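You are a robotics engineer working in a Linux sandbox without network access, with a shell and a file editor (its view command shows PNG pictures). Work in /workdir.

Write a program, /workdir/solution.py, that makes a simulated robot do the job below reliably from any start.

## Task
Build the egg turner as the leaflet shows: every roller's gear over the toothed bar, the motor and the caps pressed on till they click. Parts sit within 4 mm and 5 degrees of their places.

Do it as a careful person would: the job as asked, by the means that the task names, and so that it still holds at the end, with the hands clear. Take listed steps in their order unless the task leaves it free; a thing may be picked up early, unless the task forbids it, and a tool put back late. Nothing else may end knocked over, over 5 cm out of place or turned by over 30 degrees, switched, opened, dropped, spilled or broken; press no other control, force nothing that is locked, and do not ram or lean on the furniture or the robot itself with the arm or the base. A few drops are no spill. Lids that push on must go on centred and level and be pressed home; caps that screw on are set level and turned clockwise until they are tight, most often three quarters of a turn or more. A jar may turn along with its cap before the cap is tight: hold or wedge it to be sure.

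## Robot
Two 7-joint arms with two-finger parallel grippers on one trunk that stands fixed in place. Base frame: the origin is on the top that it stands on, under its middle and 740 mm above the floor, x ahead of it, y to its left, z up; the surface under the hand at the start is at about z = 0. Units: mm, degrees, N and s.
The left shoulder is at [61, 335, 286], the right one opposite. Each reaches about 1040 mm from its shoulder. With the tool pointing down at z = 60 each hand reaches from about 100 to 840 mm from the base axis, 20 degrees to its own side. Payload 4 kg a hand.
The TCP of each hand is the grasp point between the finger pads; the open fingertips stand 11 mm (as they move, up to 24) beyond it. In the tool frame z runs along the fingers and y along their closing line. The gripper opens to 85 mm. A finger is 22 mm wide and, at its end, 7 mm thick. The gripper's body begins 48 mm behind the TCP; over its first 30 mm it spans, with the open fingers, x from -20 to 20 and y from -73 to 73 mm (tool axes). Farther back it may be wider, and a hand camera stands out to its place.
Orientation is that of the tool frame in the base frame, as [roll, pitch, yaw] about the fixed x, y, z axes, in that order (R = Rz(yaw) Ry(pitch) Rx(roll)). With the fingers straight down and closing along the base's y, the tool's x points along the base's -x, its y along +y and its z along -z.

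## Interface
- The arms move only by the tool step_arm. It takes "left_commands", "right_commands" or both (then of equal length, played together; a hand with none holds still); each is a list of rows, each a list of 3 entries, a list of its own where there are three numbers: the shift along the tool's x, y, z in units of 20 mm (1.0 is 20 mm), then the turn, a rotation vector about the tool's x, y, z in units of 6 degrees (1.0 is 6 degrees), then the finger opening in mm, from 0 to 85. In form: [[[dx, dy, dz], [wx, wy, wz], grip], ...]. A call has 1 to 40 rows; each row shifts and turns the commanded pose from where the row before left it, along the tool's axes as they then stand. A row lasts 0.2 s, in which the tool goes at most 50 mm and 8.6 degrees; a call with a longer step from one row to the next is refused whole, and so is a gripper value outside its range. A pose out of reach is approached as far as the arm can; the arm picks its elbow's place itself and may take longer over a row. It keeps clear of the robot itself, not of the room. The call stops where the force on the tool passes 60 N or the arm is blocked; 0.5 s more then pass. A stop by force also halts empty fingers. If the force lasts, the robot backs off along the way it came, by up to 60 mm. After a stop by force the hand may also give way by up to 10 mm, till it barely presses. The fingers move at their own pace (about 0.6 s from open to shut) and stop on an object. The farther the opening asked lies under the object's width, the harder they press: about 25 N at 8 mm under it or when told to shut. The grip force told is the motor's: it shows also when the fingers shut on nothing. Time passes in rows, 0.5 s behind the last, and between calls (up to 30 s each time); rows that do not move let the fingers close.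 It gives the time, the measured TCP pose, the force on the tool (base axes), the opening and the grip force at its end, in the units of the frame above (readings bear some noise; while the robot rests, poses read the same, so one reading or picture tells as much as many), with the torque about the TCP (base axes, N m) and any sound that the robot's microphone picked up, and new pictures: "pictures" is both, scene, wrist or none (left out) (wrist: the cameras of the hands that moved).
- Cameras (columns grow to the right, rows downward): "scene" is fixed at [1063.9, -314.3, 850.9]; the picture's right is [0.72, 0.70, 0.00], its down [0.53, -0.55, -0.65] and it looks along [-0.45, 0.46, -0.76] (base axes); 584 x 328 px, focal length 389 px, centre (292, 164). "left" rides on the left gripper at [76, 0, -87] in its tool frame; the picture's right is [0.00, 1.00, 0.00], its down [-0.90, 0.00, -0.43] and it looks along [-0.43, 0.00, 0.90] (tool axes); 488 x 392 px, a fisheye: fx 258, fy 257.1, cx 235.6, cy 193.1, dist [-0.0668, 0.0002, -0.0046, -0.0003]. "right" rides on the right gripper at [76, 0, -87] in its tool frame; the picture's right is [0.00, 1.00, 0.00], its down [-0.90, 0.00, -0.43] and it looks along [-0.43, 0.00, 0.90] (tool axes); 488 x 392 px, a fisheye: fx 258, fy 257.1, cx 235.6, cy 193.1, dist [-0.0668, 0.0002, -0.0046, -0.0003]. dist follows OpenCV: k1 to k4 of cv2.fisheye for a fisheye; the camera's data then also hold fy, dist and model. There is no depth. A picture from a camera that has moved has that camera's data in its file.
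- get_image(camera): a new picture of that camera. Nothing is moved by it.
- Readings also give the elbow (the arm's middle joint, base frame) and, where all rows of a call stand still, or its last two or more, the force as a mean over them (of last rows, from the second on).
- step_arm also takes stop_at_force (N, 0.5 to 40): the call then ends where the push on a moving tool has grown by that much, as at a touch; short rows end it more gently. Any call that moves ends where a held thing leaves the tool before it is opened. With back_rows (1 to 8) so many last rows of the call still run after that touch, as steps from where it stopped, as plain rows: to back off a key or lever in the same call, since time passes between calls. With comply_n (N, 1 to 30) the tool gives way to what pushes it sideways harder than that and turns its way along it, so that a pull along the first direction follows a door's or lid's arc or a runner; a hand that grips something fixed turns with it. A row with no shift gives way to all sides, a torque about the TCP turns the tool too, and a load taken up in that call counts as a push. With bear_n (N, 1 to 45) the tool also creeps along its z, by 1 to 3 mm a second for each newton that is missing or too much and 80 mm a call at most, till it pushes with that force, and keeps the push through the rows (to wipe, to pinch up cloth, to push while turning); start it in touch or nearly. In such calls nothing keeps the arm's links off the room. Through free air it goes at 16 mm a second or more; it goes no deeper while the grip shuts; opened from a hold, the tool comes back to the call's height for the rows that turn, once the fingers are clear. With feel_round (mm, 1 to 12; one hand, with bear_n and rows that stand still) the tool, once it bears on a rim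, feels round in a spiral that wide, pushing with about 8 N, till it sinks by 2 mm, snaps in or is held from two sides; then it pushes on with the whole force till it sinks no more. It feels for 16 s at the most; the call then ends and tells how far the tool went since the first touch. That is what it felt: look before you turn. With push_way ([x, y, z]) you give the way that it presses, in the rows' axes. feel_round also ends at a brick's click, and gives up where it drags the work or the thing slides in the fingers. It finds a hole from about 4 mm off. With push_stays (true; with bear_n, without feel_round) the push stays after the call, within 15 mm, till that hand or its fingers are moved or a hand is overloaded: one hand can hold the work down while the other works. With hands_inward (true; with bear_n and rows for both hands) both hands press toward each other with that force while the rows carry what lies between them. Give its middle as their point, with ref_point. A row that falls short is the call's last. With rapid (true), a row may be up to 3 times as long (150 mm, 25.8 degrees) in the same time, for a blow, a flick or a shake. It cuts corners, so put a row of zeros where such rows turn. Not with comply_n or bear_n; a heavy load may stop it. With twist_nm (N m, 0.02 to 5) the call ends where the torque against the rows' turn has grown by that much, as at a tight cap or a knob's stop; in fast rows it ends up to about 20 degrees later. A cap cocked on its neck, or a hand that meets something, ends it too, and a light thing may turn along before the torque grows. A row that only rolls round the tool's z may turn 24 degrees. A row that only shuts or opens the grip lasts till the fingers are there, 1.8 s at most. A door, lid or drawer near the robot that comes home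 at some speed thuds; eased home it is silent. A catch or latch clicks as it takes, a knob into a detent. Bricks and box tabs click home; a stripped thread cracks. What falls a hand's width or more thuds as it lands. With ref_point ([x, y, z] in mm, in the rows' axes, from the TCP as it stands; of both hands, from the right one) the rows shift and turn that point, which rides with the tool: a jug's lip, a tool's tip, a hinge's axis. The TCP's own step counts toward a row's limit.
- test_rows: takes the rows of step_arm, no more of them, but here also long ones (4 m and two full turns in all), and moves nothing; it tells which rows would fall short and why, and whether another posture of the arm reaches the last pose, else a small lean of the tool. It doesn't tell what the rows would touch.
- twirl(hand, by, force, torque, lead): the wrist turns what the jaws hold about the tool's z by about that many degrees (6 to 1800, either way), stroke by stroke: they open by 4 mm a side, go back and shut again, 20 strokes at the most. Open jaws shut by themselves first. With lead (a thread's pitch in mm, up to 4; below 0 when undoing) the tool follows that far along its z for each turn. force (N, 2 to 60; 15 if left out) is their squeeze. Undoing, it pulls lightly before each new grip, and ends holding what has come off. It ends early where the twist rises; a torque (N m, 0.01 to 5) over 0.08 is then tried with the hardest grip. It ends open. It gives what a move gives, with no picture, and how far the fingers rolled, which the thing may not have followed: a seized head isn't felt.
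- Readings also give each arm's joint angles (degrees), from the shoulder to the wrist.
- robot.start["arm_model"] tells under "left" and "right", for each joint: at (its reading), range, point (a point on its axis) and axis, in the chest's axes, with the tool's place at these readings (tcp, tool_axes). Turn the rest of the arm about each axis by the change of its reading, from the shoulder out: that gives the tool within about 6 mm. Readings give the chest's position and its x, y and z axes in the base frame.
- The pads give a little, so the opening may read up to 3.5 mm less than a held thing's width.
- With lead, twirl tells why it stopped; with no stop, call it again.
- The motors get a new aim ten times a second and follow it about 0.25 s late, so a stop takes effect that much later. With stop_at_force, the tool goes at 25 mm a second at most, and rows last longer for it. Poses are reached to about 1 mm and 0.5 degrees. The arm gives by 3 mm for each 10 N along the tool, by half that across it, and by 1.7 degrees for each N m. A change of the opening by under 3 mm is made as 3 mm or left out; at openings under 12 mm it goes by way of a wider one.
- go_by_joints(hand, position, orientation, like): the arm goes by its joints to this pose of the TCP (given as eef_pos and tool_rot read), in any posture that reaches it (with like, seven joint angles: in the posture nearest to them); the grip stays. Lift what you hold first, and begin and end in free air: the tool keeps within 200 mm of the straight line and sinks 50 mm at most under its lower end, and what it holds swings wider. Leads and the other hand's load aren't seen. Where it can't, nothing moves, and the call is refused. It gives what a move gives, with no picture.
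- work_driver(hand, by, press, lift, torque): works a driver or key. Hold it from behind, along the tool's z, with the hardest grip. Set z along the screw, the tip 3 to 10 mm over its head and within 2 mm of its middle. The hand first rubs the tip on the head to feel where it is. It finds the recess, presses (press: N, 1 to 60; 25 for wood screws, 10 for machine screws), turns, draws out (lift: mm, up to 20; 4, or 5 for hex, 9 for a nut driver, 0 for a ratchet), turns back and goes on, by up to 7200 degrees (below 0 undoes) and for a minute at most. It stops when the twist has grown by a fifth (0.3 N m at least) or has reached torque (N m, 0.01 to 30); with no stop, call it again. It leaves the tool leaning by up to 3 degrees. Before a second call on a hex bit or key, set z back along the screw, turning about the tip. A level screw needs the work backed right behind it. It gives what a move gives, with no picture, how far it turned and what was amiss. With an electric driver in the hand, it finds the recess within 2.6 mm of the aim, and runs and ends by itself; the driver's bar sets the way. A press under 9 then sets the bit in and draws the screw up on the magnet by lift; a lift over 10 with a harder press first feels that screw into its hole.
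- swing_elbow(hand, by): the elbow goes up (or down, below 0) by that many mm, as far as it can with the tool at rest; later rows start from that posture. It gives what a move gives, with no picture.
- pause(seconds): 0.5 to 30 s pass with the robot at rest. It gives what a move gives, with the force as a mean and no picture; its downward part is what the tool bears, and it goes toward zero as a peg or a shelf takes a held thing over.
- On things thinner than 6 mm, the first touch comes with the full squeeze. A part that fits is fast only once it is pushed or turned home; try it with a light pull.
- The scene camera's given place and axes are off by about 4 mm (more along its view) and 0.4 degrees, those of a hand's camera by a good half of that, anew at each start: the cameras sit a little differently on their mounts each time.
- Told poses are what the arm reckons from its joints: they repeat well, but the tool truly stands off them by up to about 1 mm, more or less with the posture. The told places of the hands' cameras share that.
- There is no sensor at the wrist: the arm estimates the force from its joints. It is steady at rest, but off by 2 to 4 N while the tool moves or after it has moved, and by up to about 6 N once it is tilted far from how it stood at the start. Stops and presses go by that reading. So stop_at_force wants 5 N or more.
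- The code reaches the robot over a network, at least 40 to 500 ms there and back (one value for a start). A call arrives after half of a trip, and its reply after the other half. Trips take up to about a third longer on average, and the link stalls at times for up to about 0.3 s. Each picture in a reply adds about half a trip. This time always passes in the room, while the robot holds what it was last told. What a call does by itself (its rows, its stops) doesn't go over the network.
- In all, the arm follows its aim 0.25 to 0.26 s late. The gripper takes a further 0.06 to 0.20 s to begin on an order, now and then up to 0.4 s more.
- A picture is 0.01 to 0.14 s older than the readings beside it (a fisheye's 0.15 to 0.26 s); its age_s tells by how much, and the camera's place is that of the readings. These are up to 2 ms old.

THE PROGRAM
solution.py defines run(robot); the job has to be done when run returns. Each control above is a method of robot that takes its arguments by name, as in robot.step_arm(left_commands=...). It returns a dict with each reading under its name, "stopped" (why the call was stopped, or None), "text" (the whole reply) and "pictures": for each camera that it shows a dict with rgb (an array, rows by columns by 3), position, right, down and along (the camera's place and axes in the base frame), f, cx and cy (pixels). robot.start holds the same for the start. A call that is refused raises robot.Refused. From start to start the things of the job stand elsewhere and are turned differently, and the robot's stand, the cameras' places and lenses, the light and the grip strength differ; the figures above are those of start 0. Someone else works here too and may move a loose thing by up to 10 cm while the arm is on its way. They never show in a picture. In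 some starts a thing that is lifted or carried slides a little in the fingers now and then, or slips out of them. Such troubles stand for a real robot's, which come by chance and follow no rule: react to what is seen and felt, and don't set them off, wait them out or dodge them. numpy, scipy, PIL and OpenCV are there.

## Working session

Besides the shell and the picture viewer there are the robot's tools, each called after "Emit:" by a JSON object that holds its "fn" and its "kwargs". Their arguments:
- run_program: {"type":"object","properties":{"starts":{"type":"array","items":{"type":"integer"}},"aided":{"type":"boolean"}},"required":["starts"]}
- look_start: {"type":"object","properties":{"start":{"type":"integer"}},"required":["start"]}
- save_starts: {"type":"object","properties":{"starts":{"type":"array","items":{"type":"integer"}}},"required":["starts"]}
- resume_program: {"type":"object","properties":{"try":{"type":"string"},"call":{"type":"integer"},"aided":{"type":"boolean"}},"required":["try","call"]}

Start 0 reads:
time: 0.0
left_eef_pos: [508.5, 422.8, 289.0]
left_tool_rot: [180.0, 0.0, 179.9]
left_force: [0.0, 0.0, 0.0]
left_wrist_torque: [0.0, 0.0, 0.0]
left_grip_width: 85.2
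left_grasp_force: 0.1
left_joint angles: [11.0, 23.1, 34.2, 84.1, -13.1, 76.8, -155.9]
left_elbow: [226.1, 304.0, 672.0]
right_eef_pos: [441.5, -127.7, 260.6]
right_tool_rot: [-179.9, 0.0, -179.9]
right_force: [0.0, 0.0, 0.0]
right_wrist_torque: [0.0, 0.0, 0.0]
right_grip_width: 85.2
right_grasp_force: 0.1
right_joint angles: [2.0, 23.7, -37.4, 90.8, 15.0, 70.7, 138.0]
right_elbow: [225.0, -331.0, 673.0]
chest position: [0.1, 0.0, 285.7]
chest axes: [[1.0, -0.0004, 0.0], [0.0004, 1.0, 0.0], [0.0, 0.0, 1.0]]
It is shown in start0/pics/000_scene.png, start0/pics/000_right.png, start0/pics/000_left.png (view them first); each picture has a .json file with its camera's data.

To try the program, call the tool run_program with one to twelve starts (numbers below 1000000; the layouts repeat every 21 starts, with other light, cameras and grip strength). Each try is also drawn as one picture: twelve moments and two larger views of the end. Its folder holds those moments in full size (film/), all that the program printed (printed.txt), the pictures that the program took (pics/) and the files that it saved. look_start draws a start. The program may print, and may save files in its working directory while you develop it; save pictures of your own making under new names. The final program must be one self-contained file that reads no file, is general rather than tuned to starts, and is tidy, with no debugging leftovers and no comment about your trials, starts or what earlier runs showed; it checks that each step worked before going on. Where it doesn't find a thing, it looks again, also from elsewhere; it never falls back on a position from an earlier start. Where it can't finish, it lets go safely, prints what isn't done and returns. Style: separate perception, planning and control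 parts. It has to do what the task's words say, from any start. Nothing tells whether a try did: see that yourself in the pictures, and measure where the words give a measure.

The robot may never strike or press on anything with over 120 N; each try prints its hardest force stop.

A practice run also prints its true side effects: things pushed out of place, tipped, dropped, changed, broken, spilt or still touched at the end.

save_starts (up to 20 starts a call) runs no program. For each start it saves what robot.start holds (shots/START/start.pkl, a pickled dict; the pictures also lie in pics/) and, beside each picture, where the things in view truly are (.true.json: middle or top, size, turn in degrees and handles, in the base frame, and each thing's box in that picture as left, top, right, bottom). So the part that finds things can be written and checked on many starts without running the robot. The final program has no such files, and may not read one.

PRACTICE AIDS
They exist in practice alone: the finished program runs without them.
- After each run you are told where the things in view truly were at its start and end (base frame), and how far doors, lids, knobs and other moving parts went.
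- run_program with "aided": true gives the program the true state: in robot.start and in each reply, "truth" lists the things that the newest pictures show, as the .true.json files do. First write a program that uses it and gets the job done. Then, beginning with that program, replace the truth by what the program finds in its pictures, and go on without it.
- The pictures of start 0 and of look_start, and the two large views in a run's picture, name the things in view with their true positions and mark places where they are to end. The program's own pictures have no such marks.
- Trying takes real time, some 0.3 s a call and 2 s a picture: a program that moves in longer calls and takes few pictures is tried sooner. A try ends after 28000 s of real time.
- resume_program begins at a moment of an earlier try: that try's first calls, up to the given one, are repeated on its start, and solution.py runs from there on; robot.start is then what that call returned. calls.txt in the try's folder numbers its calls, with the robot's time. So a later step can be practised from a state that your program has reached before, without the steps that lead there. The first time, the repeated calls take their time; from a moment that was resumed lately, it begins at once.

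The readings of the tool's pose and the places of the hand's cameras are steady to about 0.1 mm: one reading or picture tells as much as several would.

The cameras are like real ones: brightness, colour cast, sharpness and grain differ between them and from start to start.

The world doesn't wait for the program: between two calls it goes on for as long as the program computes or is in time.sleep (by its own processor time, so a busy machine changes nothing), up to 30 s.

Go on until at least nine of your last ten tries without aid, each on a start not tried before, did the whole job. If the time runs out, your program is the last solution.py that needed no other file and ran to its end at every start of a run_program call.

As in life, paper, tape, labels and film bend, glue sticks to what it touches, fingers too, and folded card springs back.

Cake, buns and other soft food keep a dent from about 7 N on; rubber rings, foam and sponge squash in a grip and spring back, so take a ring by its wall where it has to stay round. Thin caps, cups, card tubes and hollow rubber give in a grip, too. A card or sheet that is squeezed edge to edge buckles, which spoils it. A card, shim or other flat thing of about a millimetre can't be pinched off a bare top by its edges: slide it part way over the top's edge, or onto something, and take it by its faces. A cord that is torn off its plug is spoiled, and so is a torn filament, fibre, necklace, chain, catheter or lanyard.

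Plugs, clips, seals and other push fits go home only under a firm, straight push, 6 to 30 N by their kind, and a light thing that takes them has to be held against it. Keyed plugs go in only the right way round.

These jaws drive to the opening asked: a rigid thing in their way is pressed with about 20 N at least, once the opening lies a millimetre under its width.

```bash
cd /workdir; ls -laR . | head -50; cat start0/pics/*.json; nproc; free -g; python3 -c "import cv2, numpy, scipy; print(cv2.__version__, numpy.__version__, scipy.__version__)"
```

```text
.:
total 16
drwxr-xr-x  4 agent agent 4096 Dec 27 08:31 .
drwxr-xr-x 22 root  root  4096 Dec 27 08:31 ..
drwxr-xr-x  2 agent agent 4096 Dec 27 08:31 pics
drwxr-xr-x  3 agent agent 4096 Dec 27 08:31 start0

./pics:
total 8
drwxr-xr-x 2 agent agent 4096 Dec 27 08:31 .
drwxr-xr-x 4 agent agent 4096 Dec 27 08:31 ..

./start0:
total 12
drwxr-xr-x 3 agent agent 4096 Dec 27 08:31 .
drwxr-xr-x 4 agent agent 4096 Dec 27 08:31 ..
drwxr-xr-x 2 agent agent 4096 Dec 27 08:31 pics

./start0/pics:
total 956
drwxr-xr-x 2 agent agent   4096 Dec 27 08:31 .
drwxr-xr-x 3 agent agent   4096 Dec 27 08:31 ..
-rw-r--r-- 1 agent agent    268 Jan  1  1970 000_left.json
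-rw-r--r-- 1 agent agent 269333 Jan  1  1970 000_left.png
-rw-r--r-- 1 agent agent    271 Jan  1  1970 000_right.json
-rw-r--r-- 1 agent agent 263695 Jan  1  1970 000_right.png
-rw-r--r-- 1 agent agent    194 Jan  1  1970 000_scene.json
-rw-r--r-- 1 agent agent 418998 Jan  1  1970 000_scene.png
{"position": [432.3, 422.9, 376.1], "right": [0.0009, 1.0, 0.0024], "down": [0.903, -0.0019, 0.4296], "along": [0.4296, 0.0018, -0.903], "f": 258.0, "cx": 235.6, "cy": 193.1, "fy": 257.1, "dist": [-0.0668, 0.0002, -0.0046, -0.0003], "model": "fisheye", "age_s": 0.257}{"position": [366.0, -128.8, 348.1], "right": [-0.0012, 1.0, 0.0013], "down": [0.9033, 0.0005, 0.4291], "along": [0.4291, 0.0017, -0.9033], "f": 258.0, "cx": 235.6, "cy": 193.1, "fy": 257.1, "dist": [-0.0668, 0.0002, -0.0046, -0.0003], "model": "fisheye", "age_s": 0.205}{"position": [1063.9, -314.3, 850.9], "right": [0.7161, 0.698, 0.0], "down": [0.5326, -0.5463, -0.6464], "along": [-0.4512, 0.4629, -0.763], "f": 389.0, "cx": 292.0, "cy": 164.0, "age_s": 0.053}2
               total        used        free      shared  buff/cache   available
Mem:               3           0           3           0           0           3
Swap:              0           0           0
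4.12.0 2.3.5 1.16.1
```

View /workdir/start0/pics/000_scene.png

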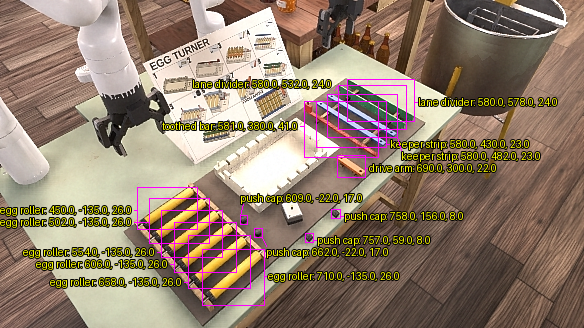

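View /workdir/start0/pics/000_right.png

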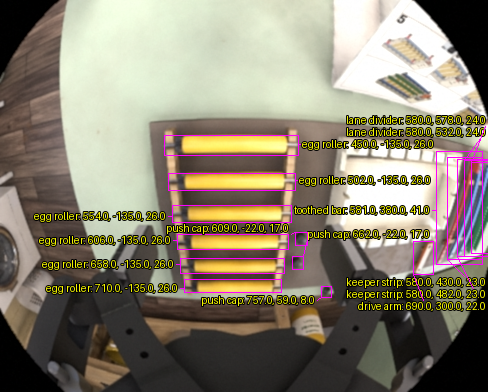

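View /workdir/start0/pics/000_left.png

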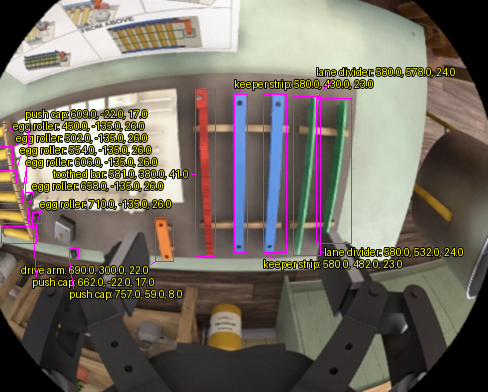

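Emit:
{"fn": "save_starts", "kwargs": {"starts": [0,1,2,3,4,5,6,7,8,9,10,11,12,13,14,15,16,17,18,19]}}

```text
shots/0: start.pkl, pics/000_scene.true.json, pics/000_right.true.json, pics/000_left.true.json
shots/1: start.pkl, pics/000_scene.true.json, pics/000_right.true.json, pics/000_left.true.json
shots/2: start.pkl, pics/000_scene.true.json, pics/000_right.true.json, pics/000_left.true.json
shots/3: start.pkl, pics/000_scene.true.json, pics/000_right.true.json, pics/000_left.true.json
shots/4: start.pkl, pics/000_scene.true.json, pics/000_right.true.json, pics/000_left.true.json
shots/5: start.pkl, pics/000_scene.true.json, pics/000_right.true.json, pics/000_left.true.json
shots/6: start.pkl, pics/000_scene.true.json, pics/000_right.true.json, pics/000_left.true.json
shots/7: start.pkl, pics/000_scene.true.json, pics/000_right.true.json, pics/000_left.true.json
shots/8: start.pkl, pics/000_scene.true.json, pics/000_right.true.json, pics/000_left.true.json
shots/9: start.pkl, pics/000_scene.true.json, pics/000_right.true.json, pics/000_left.true.json
shots/10: start.pkl, pics/000_scene.true.json, pics/000_right.true.json, pics/000_left.true.json
shots/11: start.pkl, pics/000_scene.true.json, pics/000_right.true.json, pics/000_left.true.json
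shots/12: start.pkl, pics/000_scene.true.json, pics/000_right.true.json, pics/000_left.true.json
shots/13: start.pkl, pics/000_scene.true.json, pics/000_right.true.json, pics/000_left.true.json
shots/14: start.pkl, pics/000_scene.true.json, pics/000_right.true.json, pics/000_left.true.json
shots/15: start.pkl, pics/000_scene.true.json, pics/000_right.true.json, pics/000_left.true.json
shots/16: start.pkl, pics/000_scene.true.json, pics/000_right.true.json, pics/000_left.true.json
shots/17: start.pkl, pics/000_scene.true.json, pics/000_right.true.json, pics/000_left.true.json
shots/18: start.pkl, pics/000_scene.true.json, pics/000_right.true.json, pics/000_left.true.json
shots/19: start.pkl, pics/000_scene.true.json, pics/000_right.true.json, pics/000_left.true.json
```

```bash
cd /workdir; ls -la shots/0 shots/0/pics; cat shots/0/pics/000_scene.true.json; echo; python3 -c "
import pickle
s=pickle.load(open('shots/0/start.pkl','rb'))
for k,v in s.items():
    if k=='pictures':
        for c,p in v.items(): print(c,{kk:(vv.shape if hasattr(vv,'shape') and kk=='rgb' else vv) for kk,vv in p.items()})
    else: print(k,repr(v))
"
```

```text
shots/0:
total 1700
drwxr-xr-x  3 agent agent    4096 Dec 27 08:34 .
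drwxr-xr-x 22 agent agent    4096 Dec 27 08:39 ..
drwxr-xr-x  2 agent agent    4096 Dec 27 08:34 pics
-rw-r--r--  1 agent agent 1727257 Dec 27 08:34 start.pkl

shots/0/pics:
total 916
drwxr-xr-x 2 agent agent   4096 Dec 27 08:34 .
drwxr-xr-x 3 agent agent   4096 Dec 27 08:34 ..
-rw-r--r-- 1 agent agent    268 Jan  1  1970 000_left.json
-rw-r--r-- 1 agent agent 255082 Jan  1  1970 000_left.png
-rw-r--r-- 1 agent agent   2644 Jan  1  1970 000_left.true.json
-rw-r--r-- 1 agent agent    271 Jan  1  1970 000_right.json
-rw-r--r-- 1 agent agent 249986 Jan  1  1970 000_right.png
-rw-r--r-- 1 agent agent   2665 Jan  1  1970 000_right.true.json
-rw-r--r-- 1 agent agent    194 Jan  1  1970 000_scene.json
-rw-r--r-- 1 agent agent 390377 Jan  1  1970 000_scene.png
-rw-r--r-- 1 agent agent   2691 Jan  1  1970 000_scene.true.json
{"time_s": 0.0, "things": [{"name": "toothed bar", "centre": [581.0, 380.0, 41.0], "size": [277.0, 11.0, 43.0], "yaw": 180.0, "tilt": 0, "foot_top_z": [19.0, 62.0], "box": [304, 101, 378, 157]}, {"name": "egg roller", "centre": [710.0, -135.0, 26.0], "size": [25.0, 176.0, 25.0], "yaw": 180.0, "tilt": 11, "foot_top_z": [11.0, 41.0], "box": [202, 249, 264, 305]}, {"name": "egg roller", "centre": [658.0, -135.0, 26.0], "size": [25.0, 176.0, 25.0], "yaw": 180.0, "tilt": 11, "foot_top_z": [11.0, 41.0], "box": [188, 235, 250, 288]}, {"name": "egg roller", "centre": [606.0, -135.0, 26.0], "size": [25.0, 176.0, 25.0], "yaw": 180.0, "tilt": 11, "foot_top_z": [11.0, 41.0], "box": [174, 222, 236, 272]}, {"name": "egg roller", "centre": [554.0, -135.0, 26.0], "size": [25.0, 176.0, 25.0], "yaw": 180.0, "tilt": 11, "foot_top_z": [11.0, 41.0], "box": [161, 210, 222, 257]}, {"name": "egg roller", "centre": [502.0, -135.0, 26.0], "size": [25.0, 176.0, 25.0], "yaw": 180.0, "tilt":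 11, "foot_top_z": [11.0, 41.0], "box": [149, 198, 209, 243]}, {"name": "egg roller", "centre": [450.0, -135.0, 26.0], "size": [25.0, 176.0, 25.0], "yaw": 180.0, "tilt": 11, "foot_top_z": [11.0, 41.0], "box": [137, 187, 197, 229]}, {"name": "keeper strip", "centre": [580.0, 430.0, 23.0], "size": [260.0, 16.0, 8.0], "yaw": 180.0, "tilt": 0, "foot_top_z": [19.0, 27.0], "box": [316, 101, 386, 147]}, {"name": "lane divider", "centre": [580.0, 532.0, 24.0], "size": [260.0, 4.0, 29.0], "yaw": 180.0, "tilt": 0, "foot_top_z": [9.0, 38.0], "box": [338, 85, 406, 129]}, {"name": "keeper strip", "centre": [580.0, 482.0, 23.0], "size": [260.0, 16.0, 8.0], "yaw": 180.0, "tilt": 0, "foot_top_z": [19.0, 27.0], "box": [327, 94, 397, 137]}, {"name": "lane divider", "centre": [580.0, 578.0, 24.0], "size": [260.0, 4.0, 29.0], "yaw": 180.0, "tilt": 0, "foot_top_z": [9.0, 38.0], "box": [347, 79, 414, 121]}, {"name": "drive arm", "centre": [690.0, 300.0, 22.0], "size": [18.0, 86.0, 9.0], "yaw": 90.0, "tilt": 0, "foot_top_z": [17.0, 26.0], "box": [337, 155, 365, 177]}, {"name": "push cap", "centre": [662.0, -22.0, 17.0], "size": [17.0, 17.0, 15.0], "yaw": -104.0, "tilt": 0, "foot_top_z": [9.0, 24.0], "box": [254, 228, 262, 237]}, {"name": "push cap", "centre": [609.0, -22.0, 17.0], "size": [17.0, 17.0, 15.0], "yaw": 85.0, "tilt": 0, "foot_top_z": [9.0, 24.0], "box": [240, 215, 247, 224]}, {"name": "push cap", "centre": [757.0, 59.0, 8.0], "size": [17.0, 17.0, 15.0], "yaw": 86.0, "tilt": 90, "foot_top_z": [-2.0, 18.0], "box": [305, 233, 313, 242]}, {"name": "push cap", "centre": [758.0, 156.0, 8.0], "size": [17.0, 17.0, 15.0], "yaw": -93.0, "tilt": 90, "foot_top_z": [-2.0, 18.0], "box": [331, 209, 340, 218]}]}
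stopped None
text 'time: 0.0\nleft_eef_pos: [508.5, 422.8, 289.0]\nleft_tool_rot: [180.0, 0.0, 179.9]\nleft_force: [0.0, 0.0, 0.0]\nleft_wrist_torque: [0.0, 0.0, 0.0]\nleft_grip_width: 85.2\nleft_grasp_force: 0.1\nleft_joint angles: [11.0, 23.1, 34.2, 84.1, -13.1, 76.8, -155.9]\nleft_elbow: [226.1, 304.0, 672.0]\nright_eef_pos: [441.5, -127.7, 260.6]\nright_tool_rot: [-179.9, 0.0, -179.9]\nright_force: [0.0, 0.0, 0.0]\nright_wrist_torque: [0.0, 0.0, 0.0]\nright_grip_width: 85.2\nright_grasp_force: 0.1\nright_joint angles: [2.0, 23.7, -37.4, 90.8, 15.0, 70.7, 138.0]\nright_elbow: [225.0, -331.0, 673.0]\nchest position: [0.1, 0.0, 285.7]\nchest axes: [[1.0, -0.0004, 0.0], [0.0004, 1.0, 0.0], [0.0, 0.0, 1.0]]'
time 0.0
left_eef_pos [508.5, 422.8, 289.0]
left_tool_rot [180.0, 0.0, 179.9]
left_force [0.0, 0.0, 0.0]
left_wrist_torque [0.0, 0.0, 0.0]
left_grip_width 85.2
left_grasp_force 0.1
left_joint angles [11.0, 23.1, 34.2, 84.1, -13.1, 76.8, -155.9]
left_elbow [226.1, 304.0, 672.0]
right_eef_pos [441.5, -127.7, 260.6]
right_tool_rot [-179.9, 0.0, -179.9]
right_force [0.0, 0.0, 0.0]
right_wrist_torque [0.0, 0.0, 0.0]
right_grip_width 85.2
right_grasp_force 0.1
right_joint angles [2.0, 23.7, -37.4, 90.8, 15.0, 70.7, 138.0]
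right_elbow [225.0, -331.0, 673.0]
chest position [0.1, 0.0, 285.7]
chest axes [[1.0, -0.0004, 0.0], [0.0004, 1.0, 0.0], [0.0, 0.0, 1.0]]
scene {'position': array([1063.9, -314.3,  850.9]), 'right': array([0.7161, 0.698 , 0.    ]), 'down': array([ 0.5326, -0.5463, -0.6464]), 'along': array([-0.4512,  0.4629, -0.763 ]), 'f': 389.0, 'cx': 292.0, 'cy': 164.0, 'age_s': 0.053, 'rgb': (328, 584, 3)}
right {'position': array([ 366. , -128.8,  348.1]), 'right': array([-0.0012,  1.    ,  0.0013]), 'down': array([9.033e-01, 5.000e-04, 4.291e-01]), 'along': array([ 0.4291,  0.0017, -0.9033]), 'f': 258.0, 'cx': 235.6, 'cy': 193.1, 'fy': 257.1, 'dist': array([-0.0668,  0.0002, -0.0046, -0.0003]), 'model': 'fisheye', 'age_s': 0.205, 'rgb': (392, 488, 3)}
left {'position': array([432.3, 422.9, 376.1]), 'right': array([9.0e-04, 1.0e+00, 2.4e-03]), 'down': array([ 0.903 , -0.0019,  0.4296]), 'along': array([ 0.4296,  0.0018, -0.903 ]), 'f': 258.0, 'cx': 235.6, 'cy': 193.1, 'fy': 257.1, 'dist': array([-0.0668,  0.0002, -0.0046, -0.0003]), 'model': 'fisheye', 'age_s': 0.257, 'rgb': (392, 488, 3)}
arm_model {'left': {'at': [11.02, 23.06, 34.23, 84.11, -13.06, 76.81, -155.9], 'range': [[-175.0, 175.0], [-126.0, 126.0], [-175.0, 175.0], [2.0, 145.0], [-175.0, 175.0], [-117.0, 117.0], [-175.0, 175.0]], 'point': [[60.0, 330.0, -128.3], [61.0, 335.3, 0.0], [143.1, 325.8, 193.6], [226.2, 304.2, 385.8], [413.8, 381.1, 336.9], [508.0, 423.0, 312.8], [508.2, 422.9, 145.3]], 'axis': [[0.0, 0.0, -1.0], [0.1911, 0.9816, 0.0], [0.3844, -0.0749, 0.9201], [-0.35, 0.9105, 0.2203], [0.8892, 0.3969, -0.2277], [-0.4075, 0.9132, 0.0003], [0.0003, 0.0004, -1.0]], 'slides': [False, False, False, False, False, False, False], 'tcp': [508.2, 423.0, 3.3], 'tool_axes': [[-1.0, 0.0008, -0.0003], [0.0008, 1.0, 0.0004],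 [0.0003, 0.0004, -1.0]]}, 'right': {'at': [1.96, 23.66, -37.43, 90.82, 15.03, 70.68, 138.0], 'range': [[-175.0, 175.0], [-126.0, 126.0], [-175.0, 175.0], [2.0, 145.0], [-175.0, 175.0], [-117.0, 117.0], [-175.0, 175.0]], 'point': [[60.0, -330.0, -128.3], [60.2, -335.4, 0.0], [144.8, -338.9, 192.7], [225.4, -331.0, 387.0], [367.7, -194.3, 319.4], [441.8, -127.3, 284.3], [441.6, -127.3, 116.8]], 'axis': [[0.0, 0.0, 1.0], [-0.0343, 0.9994, 0.0], [-0.4011, -0.0138, -0.9159], [-0.5835, 0.7746, 0.2439], [-0.7003, -0.6321, 0.3317], [-0.6702, 0.7422, -0.0008], [0.0002, 0.0012, 1.0]], 'slides': [False, False, False, False, False, False, False], 'tcp': [441.6, -127.5, -25.2], 'tool_axes': [[-1.0, -0.0015, 0.0002], [-0.0015, 1.0, -0.0012], [-0.0002, -0.0012, -1.0]]}}
```

```bash
cd /workdir; mkdir -p v; python3 -c "
from PIL import Image
im=Image.open('shots/0/pics/000_scene.png'); im.resize((im.width*3,im.height*3),Image.LANCZOS).save('v/a.png')
W=Image.new('RGB',(584*3,328*4))
for i in range(12):
    W.paste(Image.open(f'shots/{i+1}/pics/000_scene.png'),((i%3)*584,(i//3)*328))
W.save('v/b.png')
"
python3 - <<'E'
import json,pickle
for i in range(20):
    s=pickle.load(open(f'/workdir/shots/{i}/start.pkl','rb'))
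    t=json.load(open(f'/workdir/shots/{i}/pics/000_scene.true.json'))['things']
    print(i,s['left_eef_pos'],s['right_eef_pos'],s['chest position'],s['pictures']['scene']['position'],s['pictures']['scene']['f'],s['pictures']['left']['f'],s['pictures']['right']['f'])
    for x in t:
        if x['name']=='egg roller': continue
        print('   ',x['name'],x['centre'],x['size'],x['yaw'],x['tilt']) if i in(1,2,3) else None
    if i in (1,2,3): print([ (x['centre'],x['yaw'],x['tilt']) for x in t if x['name']=='egg roller'])
E
```

```text
0 [508.5, 422.8, 289.0] [441.5, -127.7, 260.6] [0.1, 0.0, 285.7] [1063.9 -314.3  850.9] 389.0 258.0 258.0
1 [480.5, 410.0, 323.1] [365.1, -92.0, 343.7] [0.2, -0.0, 285.6] [1017.6 -490.9  709.7] 373.2 258.0 258.0
    toothed bar [581.0, 380.0, 41.0] [277.0, 11.0, 43.0] 180.0 0
    keeper strip [580.0, 430.0, 23.0] [260.0, 16.0, 8.0] 180.0 0
    lane divider [580.0, 532.0, 24.0] [260.0, 4.0, 29.0] 180.0 0
    keeper strip [580.0, 482.0, 23.0] [260.0, 16.0, 8.0] 180.0 0
    lane divider [580.0, 578.0, 24.0] [260.0, 4.0, 29.0] 180.0 0
    drive arm [690.0, 300.0, 22.0] [18.0, 86.0, 9.0] 90.0 0
    push cap [680.0, 162.0, 17.0] [17.0, 17.0, 15.0] 51.0 0
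    push cap [739.0, 201.0, 17.0] [17.0, 17.0, 15.0] -2.0 0
    push cap [750.0, 105.0, 8.0] [17.0, 17.0, 15.0] -166.0 0
    push cap [649.0, -18.0, 17.0] [17.0, 17.0, 15.0] -27.0 0
[([710.0, -135.0, 26.0], 180.0, 11), ([658.0, -135.0, 26.0], 180.0, 11), ([606.0, -135.0, 26.0], 180.0, 11), ([554.0, -135.0, 26.0], 180.0, 11), ([502.0, -135.0, 26.0], 180.0, 11), ([450.0, -135.0, 26.0], 180.0, 11)]
2 [460.7, 289.1, 270.4] [365.2, -90.9, 362.1] [0.0, 0.2, 285.9] [1069.9 -258.   929.7] 411.8 258.0 258.0
    toothed bar [581.0, 380.0, 41.0] [277.0, 11.0, 43.0] 180.0 0
    keeper strip [580.0, 430.0, 23.0] [260.0, 16.0, 8.0] 180.0 0
    lane divider [580.0, 532.0, 24.0] [260.0, 4.0, 29.0] 180.0 0
    keeper strip [580.0, 482.0, 23.0] [260.0, 16.0, 8.0] 180.0 0
    lane divider [580.0, 578.0, 24.0] [260.0, 4.0, 29.0] 180.0 0
    drive arm [690.0, 300.0, 22.0] [18.0, 86.0, 9.0] 90.0 0
    push cap [749.0, 200.0, 8.0] [17.0, 17.0, 15.0] -49.0 0
    push cap [736.0, 70.0, 17.0] [17.0, 17.0, 15.0] 76.0 0
    push cap [716.0, 156.0, 17.0] [17.0, 17.0, 15.0] 92.0 0
    push cap [767.0, 3.0, 8.0] [17.0, 17.0, 15.0] -91.0 90
[([710.0, -135.0, 26.0], 180.0, 11), ([658.0, -135.0, 26.0], 180.0, 11), ([606.0, -135.0, 26.0], 180.0, 11), ([554.0, -135.0, 26.0], 180.0, 11), ([502.0, -135.0, 26.0], 180.0, 11), ([450.0, -135.0, 26.0], 180.0, 11)]
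3 [481.7, 252.2, 270.2] [451.2, -88.7, 283.2] [-0.2, 0.1, 285.9] [884.3 864.8 767.2] 346.1 258.0 258.0
    toothed bar [631.0, 330.0, 41.0] [277.0, 11.0, 43.0] 180.0 0
    keeper strip [630.0, 380.0, 23.0] [260.0, 16.0, 8.0] 180.0 0
    lane divider [630.0, 482.0, 24.0] [260.0, 4.0, 29.0] 180.0 0
    keeper strip [630.0, 432.0, 23.0] [260.0, 16.0, 8.0] 180.0 0
    lane divider [630.0, 528.0, 24.0] [260.0, 4.0, 29.0] 180.0 0
    drive arm [740.0, 250.0, 22.0] [18.0, 86.0, 9.0] 90.0 0
    push cap [765.0, -63.0, 17.0] [17.0, 17.0, 15.0] -17.0 0
    push cap [780.0, 156.0, 17.0] [17.0, 17.0, 15.0] 160.0 0
    push cap [723.0, -20.0, 17.0] [17.0, 17.0, 15.0] -63.0 0
    push cap [759.0, 292.0, 17.0] [17.0, 17.0, 15.0] -76.0 0
[([760.0, -185.0, 26.0], 180.0, 11), ([708.0, -185.0, 26.0], 180.0, 11), ([656.0, -185.0, 26.0], 180.0, 11), ([604.0, -185.0, 26.0], 180.0, 11), ([552.0, -185.0, 26.0], 180.0, 11), ([500.0, -185.0, 26.0], 180.0, 11)]
4 [501.4, 418.1, 299.4] [366.1, -87.4, 336.0] [-0.0, -0.2, 285.9] [1255.  -614.2  982.5] 450.6 258.0 258.0
5 [399.9, 228.0, 333.2] [437.6, -141.5, 326.0] [-0.1, -0.0, 285.9] [1088.5 -553.6  768.2] 350.5 258.0 258.0
6 [481.2, 388.1, 267.5] [455.9, -61.4, 259.2] [-0.0, 0.1, 285.7] [1220.5 -470.6 1147.8] 450.6 258.0 258.0
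7 [449.6, 306.1, 325.2] [374.0, -44.4, 326.4] [0.1, -0.0, 285.9] [1152.3 -217.2  891.6] 429.5 258.0 258.0
8 [442.6, 315.6, 275.2] [371.6, -56.2, 319.8] [0.1, -0.0, 285.8] [ 986.9 -310.2  919.1] 374.2 258.0 258.0
9 [461.6, 286.9, 285.7] [374.5, -33.1, 272.3] [-0.0, -0.1, 285.7] [ 826.5 -586.2  716.6] 362.8 258.0 258.0
10 [444.2, 313.9, 328.1] [375.7, -19.0, 259.7] [-0.1, 0.1, 285.8] [1105.5 -387.2  811. ] 401.6 258.0 258.0
11 [458.6, 292.0, 341.0] [374.6, -32.9, 289.0] [0.0, -0.1, 285.7] [1032.8  895.5  641.7] 374.9 258.0 258.0
12 [505.4, 371.2, 312.7] [448.0, -102.2, 266.8] [-0.1, 0.1, 285.9] [1002.7 -478.6  738.5] 375.3 258.0 258.0
13 [434.1, 326.9, 345.4] [374.8, -30.1, 308.6] [-0.1, -0.0, 285.8] [964.9 720.4 889.2] 335.4 258.0 258.0
14 [453.6, 298.9, 311.1] [479.1, -553.2, 288.2] [-0.0, -0.1, 285.8] [1000.  -544.8 1004.4] 450.6 258.0 258.0
15 [436.9, 323.1, 282.4] [445.1, -114.4, 259.0] [0.0, -0.1, 285.8] [1063.7  603.9  926.3] 376.9 258.0 258.0
16 [446.8, 310.8, 309.5] [443.7, -121.0, 282.6] [0.0, -0.0, 285.7] [1143.1  519.   951.6] 383.6 258.0 258.0
17 [486.3, 332.2, 304.4] [437.3, -140.8, 321.4] [0.2, 0.1, 285.9] [ 964.1 -424.   807.9] 359.1 258.0 258.0
18 [445.9, 447.2, 255.2] [374.1, -40.7, 354.7] [0.2, 0.1, 285.9] [1119.8 -436.   727.5] 410.9 258.0 258.0
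19 [519.2, 431.9, 260.7] [457.3, -48.2, 257.0] [-0.0, 0.0, 285.7] [1256.5 -431.4 1145.5] 450.6 258.0 258.0
```

View /workdir/v/a.png

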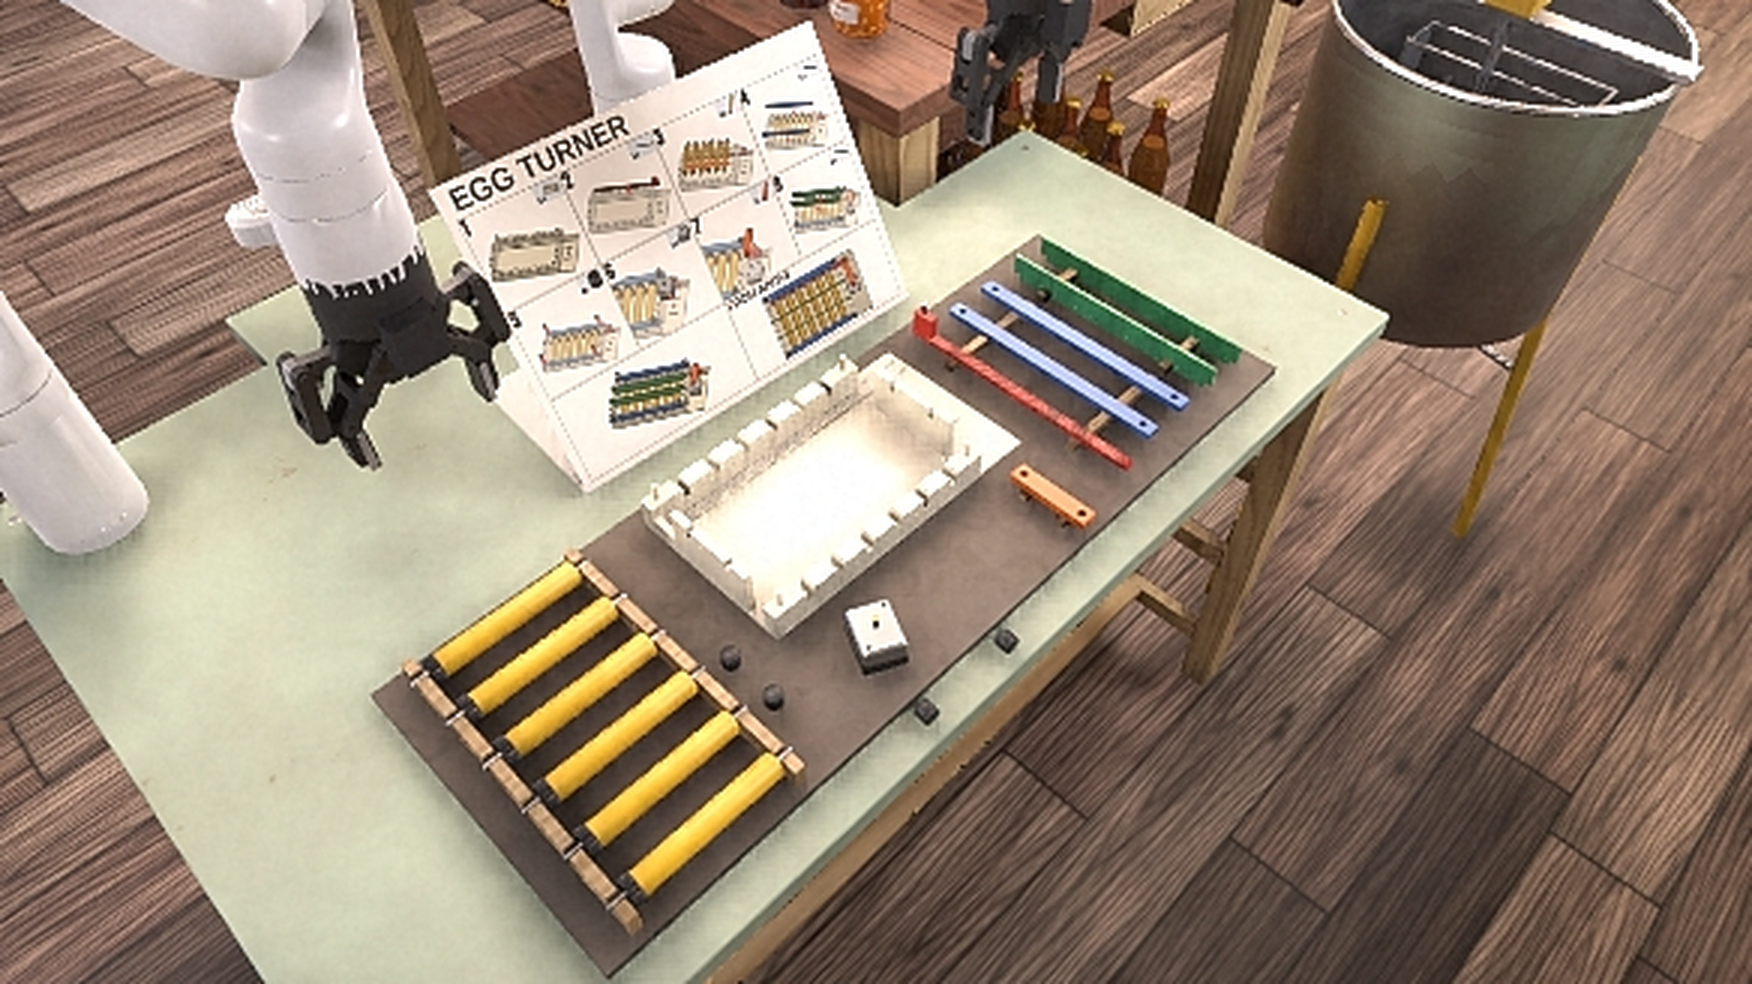

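View /workdir/v/b.png

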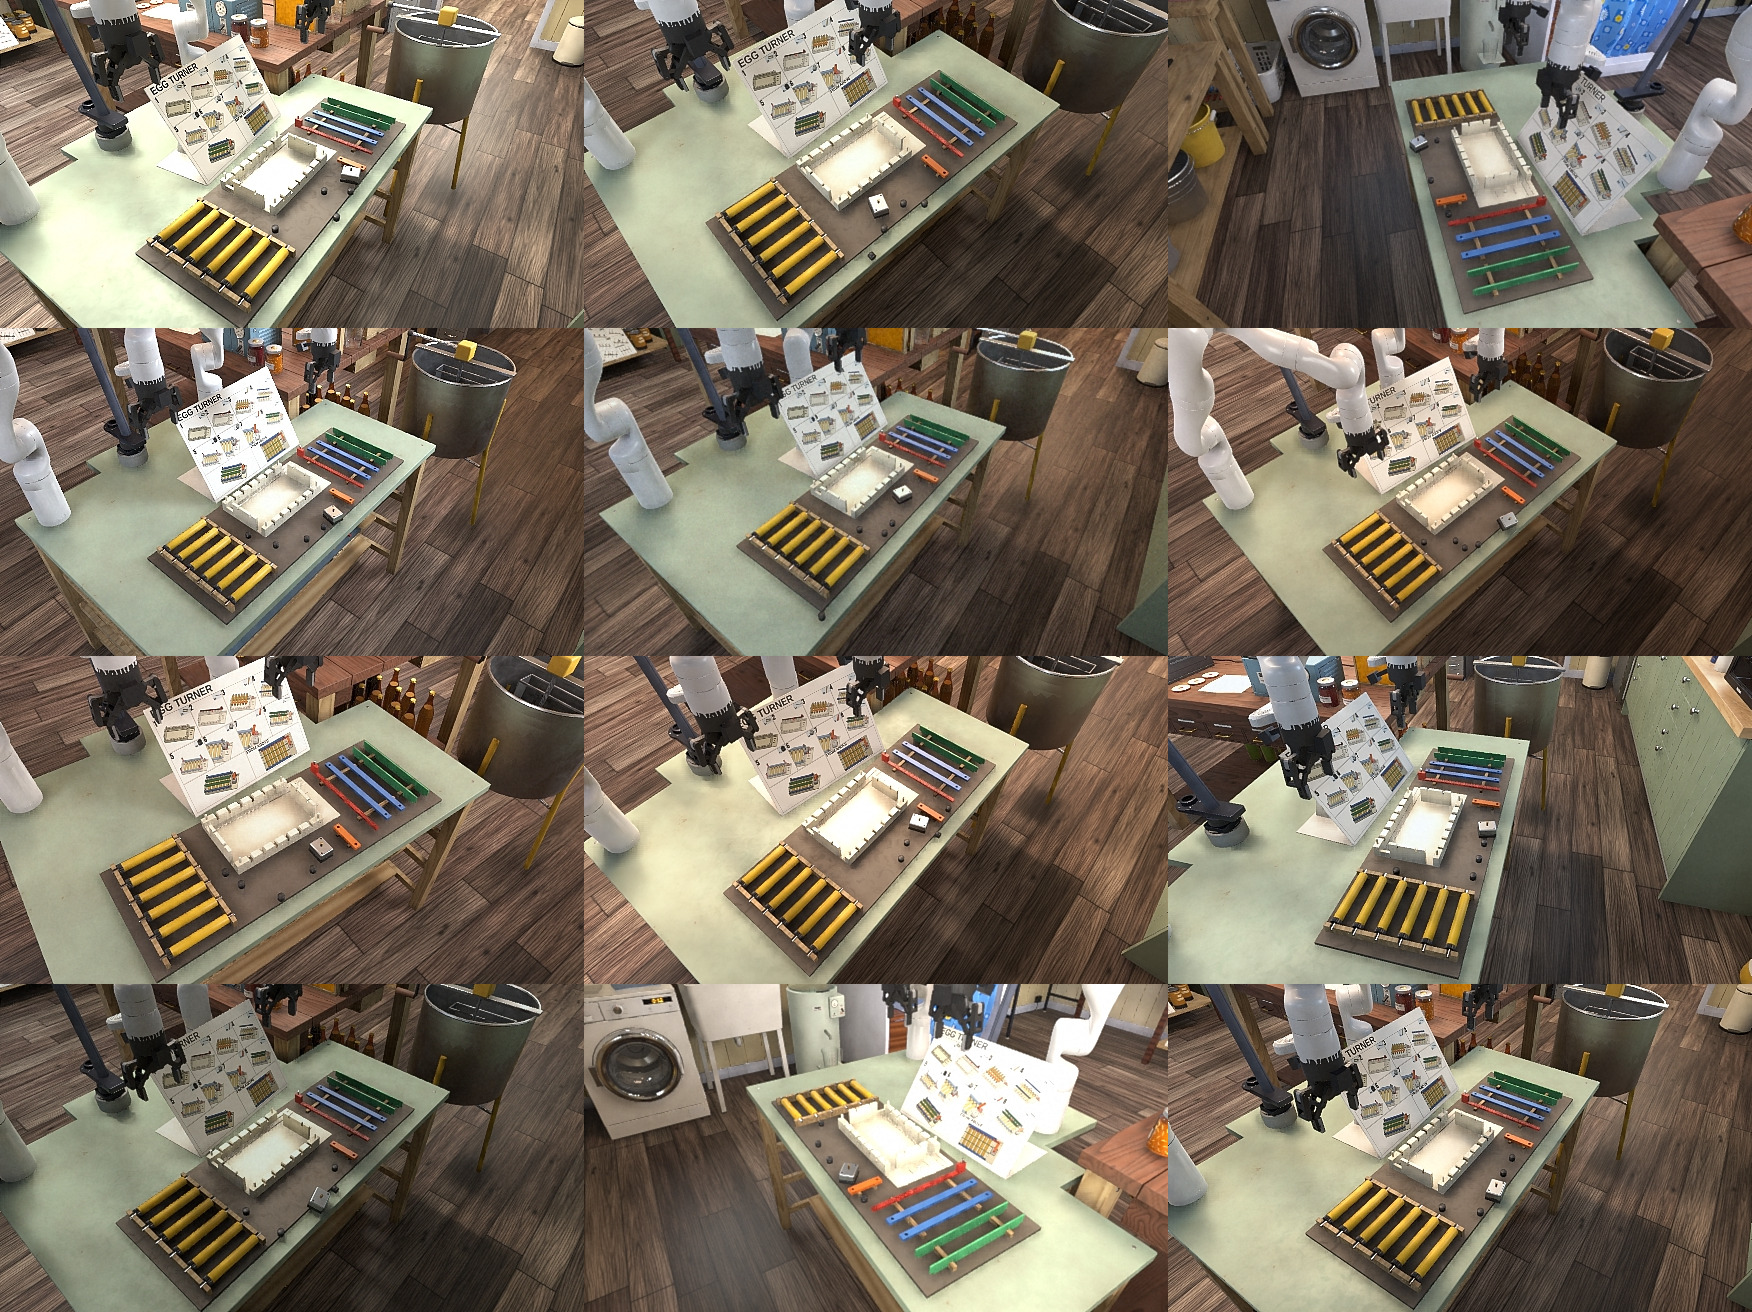

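```bash
cd /workdir; python3 - <<'E'
import json,pickle
for i in range(20):
    ts={}
    for c in ('scene','left','right'):
        for x in json.load(open(f'/workdir/shots/{i}/pics/000_{c}.true.json'))['things']:
            ts[(x['name'],tuple(x['centre']))]=x
    t=list(ts.values())
    names=set(x['name'] for x in t)
    print(i,[ (x['centre'],x['yaw']) for x in t if x['name']=='toothed bar'],'roll0',max(x['centre'] for x in t if x['name']=='egg roller'), 'arm',[ (x['centre'],x['yaw']) for x in t if x['name']=='drive arm'])
    print('     caps',[ (list(map(int,x['centre'])),x['tilt'],int(x['yaw'])) for x in t if x['name']=='push cap'])
    o=[x for x in t if x['name'] not in ('toothed bar','egg roller','keeper strip','lane divider','drive arm','push cap')]
    if o: print('    other',o)
E
python3 -c "
from PIL import Image
W=Image.new('RGB',(584*3,328*3))
for i in range(7):
    W.paste(Image.open(f'shots/{i+13}/pics/000_scene.png'),((i%3)*584,(i//3)*328))
W.save('v/b.png')
"
```

```text
0 [([581.0, 380.0, 41.0], 180.0)] roll0 [710.0, -135.0, 26.0] arm [([690.0, 300.0, 22.0], 90.0)]
     caps [([662, -22, 17], 0, -104), ([609, -22, 17], 0, 85), ([757, 59, 8], 90, 86), ([758, 156, 8], 90, -93)]
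1 [([581.0, 380.0, 41.0], 180.0)] roll0 [710.0, -135.0, 26.0] arm [([690.0, 300.0, 22.0], 90.0)]
     caps [([680, 162, 17], 0, 51), ([739, 201, 17], 0, -2), ([750, 105, 8], 0, -166), ([649, -18, 17], 0, -27)]
2 [([581.0, 380.0, 41.0], 180.0)] roll0 [710.0, -135.0, 26.0] arm [([690.0, 300.0, 22.0], 90.0)]
     caps [([749, 200, 8], 0, -49), ([736, 70, 17], 0, 76), ([716, 156, 17], 0, 92), ([767, 3, 8], 90, -91)]
3 [([631.0, 330.0, 41.0], 180.0)] roll0 [760.0, -185.0, 26.0] arm [([740.0, 250.0, 22.0], 90.0)]
     caps [([765, -63, 17], 0, -17), ([780, 156, 17], 0, 160), ([723, -20, 17], 0, -63), ([759, 292, 17], 0, -76)]
4 [([580.0, 380.0, 41.0], -180.0)] roll0 [711.0, -135.0, 26.0] arm [([690.0, 300.0, 22.0], 90.0)]
     caps [([666, 14, 17], 0, -134), ([580, -10, 17], 0, -108), ([718, 89, 17], 0, 20), ([726, 159, 17], 0, -168)]
5 [([581.0, 330.0, 41.0], 180.0)] roll0 [710.0, -185.0, 26.0] arm [([690.0, 250.0, 22.0], 90.0)]
     caps [([749, -309, 8], 0, 149), ([719, 18, 17], 0, -53), ([659, -58, 17], 0, 169), ([723, -26, 17], 0, -96)]
6 [([581.0, 380.0, 41.0], 180.0)] roll0 [710.0, -135.0, 26.0] arm [([690.0, 300.0, 22.0], 90.0)]
     caps [([682, 48, 17], 0, 35), ([619, -22, 17], 0, -114), ([719, 50, 17], 0, 53), ([739, 86, 17], 0, 126)]
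7 [([580.0, 380.0, 41.0], -180.0)] roll0 [711.0, -135.0, 26.0] arm [([690.0, 300.0, 22.0], 90.0)]
     caps [([716, 171, 17], 0, -7), ([733, 65, 17], 0, -107), ([651, 9, 17], 0, 14), ([600, -4, 17], 0, -35)]
8 [([580.0, 380.0, 41.0], -180.0)] roll0 [711.0, -135.0, 26.0] arm [([690.0, 300.0, 22.0], 90.0)]
     caps [([717, 123, 17], 0, 42), ([722, 349, 17], 0, -42), ([748, 257, 8], 87, -79), ([698, 174, 17], 0, -9)]
9 [([581.0, 380.0, 41.0], 180.0)] roll0 [710.0, -135.0, 26.0] arm [([690.0, 300.0, 22.0], 90.0)]
     caps [([717, 130, 17], 0, 88), ([520, -24, 17], 0, -176), ([713, 6, 17], 0, -120), ([715, 68, 17], 0, -7)]
10 [([581.0, 380.0, 41.0], 180.0)] roll0 [710.0, -135.0, 26.0] arm [([690.0, 300.0, 22.0], 90.0)]
     caps [([751, 182, 8], 90, -90), ([739, -10, 17], 0, -24), ([635, -22, 17], 0, 121), ([709, 235, 17], 0, 72)]
11 [([581.0, 380.0, 41.0], 180.0)] roll0 [710.0, -135.0, 26.0] arm [([690.0, 300.0, 22.0], 90.0)]
     caps [([658, -21, 17], 0, -127), ([717, 158, 17], 0, -126), ([712, 74, 17], 0, 166), ([713, 334, 17], 0, -65)]
12 [([581.0, 380.0, 41.0], 180.0)] roll0 [710.0, -135.0, 26.0] arm [([690.0, 300.0, 22.0], 90.0)]
     caps [([646, -20, 17], 0, 83), ([714, 165, 17], 0, 179), ([706, 230, 17], 0, 175), ([730, 20, 17], 0, 11)]
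13 [([581.0, 380.0, 41.0], 180.0)] roll0 [710.0, -135.0, 26.0] arm [([690.0, 300.0, 22.0], 90.0)]
     caps [([678, 98, 17], 0, 88), ([635, -19, 17], 0, -123), ([702, 332, 17], 0, 160), ([649, 336, 17], 0, -108)]
14 [([580.0, 380.0, 41.0], -180.0)] roll0 [711.0, -135.0, 26.0] arm [([690.0, 300.0, 22.0], 90.0)]
     caps [([588, -4, 17], 0, -178), ([630, -7, 17], 0, -38), ([761, 224, 8], 90, 87), ([751, 375, 8], 90, -50)]
15 [([581.0, 380.0, 41.0], 180.0)] roll0 [710.0, -135.0, 26.0] arm [([690.0, 300.0, 22.0], 90.0)]
     caps [([685, 5, 17], 0, 90), ([739, -15, 17], 0, -144), ([735, 93, 17], 0, -159), ([589, -9, 17], 0, 68)]
16 [([630.0, 330.0, 41.0], -180.0)] roll0 [761.0, -185.0, 26.0] arm [([740.0, 250.0, 22.0], 90.0)]
     caps [([774, 18, 17], 0, 80), ([738, 120, 17], 0, 45), ([786, 211, 17], 0, 162), ([786, 367, 17], 0, 124)]
17 [([580.0, 380.0, 41.0], -180.0)] roll0 [711.0, -135.0, 26.0] arm [([690.0, 300.0, 22.0], 90.0)]
     caps [([612, -5, 17], 0, -102), ([726, 158, 17], 0, 26), ([727, 106, 17], 0, -174), ([732, -15, 17], 0, -78)]
18 [([581.0, 380.0, 41.0], 180.0)] roll0 [710.0, -135.0, 26.0] arm [([690.0, 300.0, 22.0], 90.0)]
     caps [([718, 263, 17], 0, 110), ([656, 3, 17], 0, -19), ([595, -10, 17], 0, 136), ([758, 374, 8], 87, 73)]
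19 [([581.0, 380.0, 41.0], 180.0)] roll0 [710.0, -135.0, 26.0] arm [([690.0, 300.0, 22.0], 90.0)]
     caps [([668, -22, 17], 0, -180), ([681, 213, 17], 0, -34), ([684, 261, 17], 0, 138), ([727, 237, 17], 0, 80)]
```

View /workdir/v/b.png

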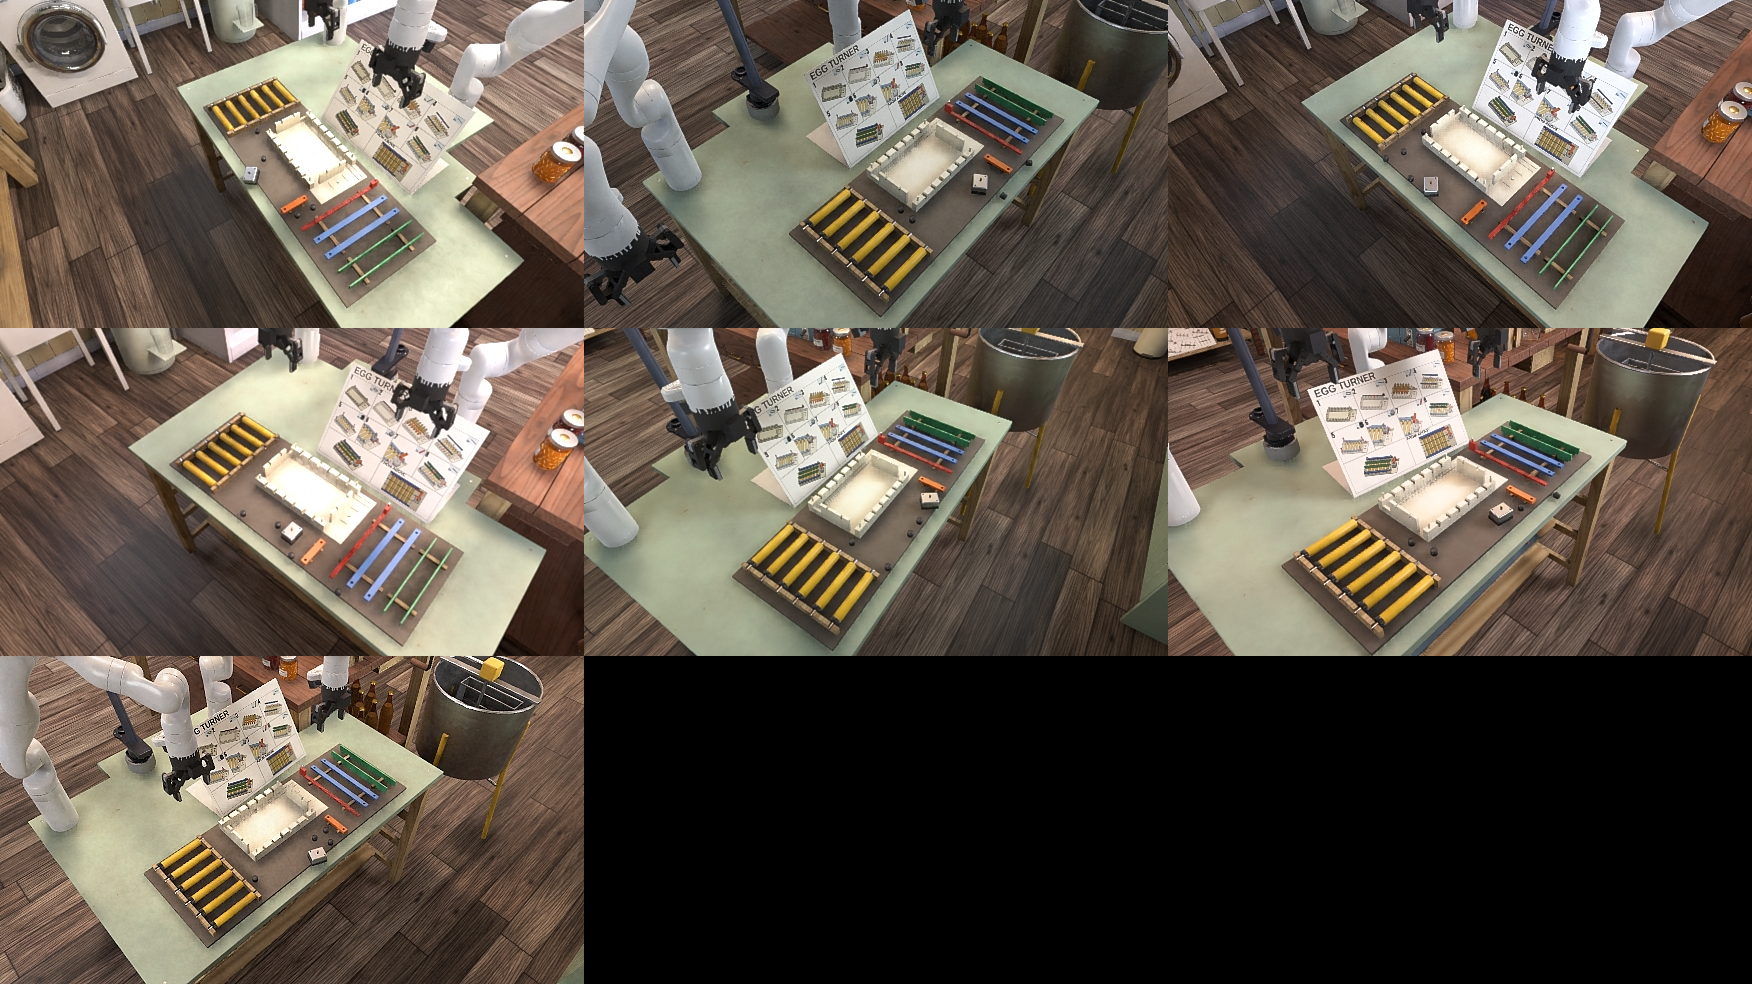

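Emit:
{"fn": "save_starts", "kwargs": {"starts": [20]}}

```text
shots/20: start.pkl, pics/000_scene.true.json, pics/000_right.true.json, pics/000_left.true.json
```

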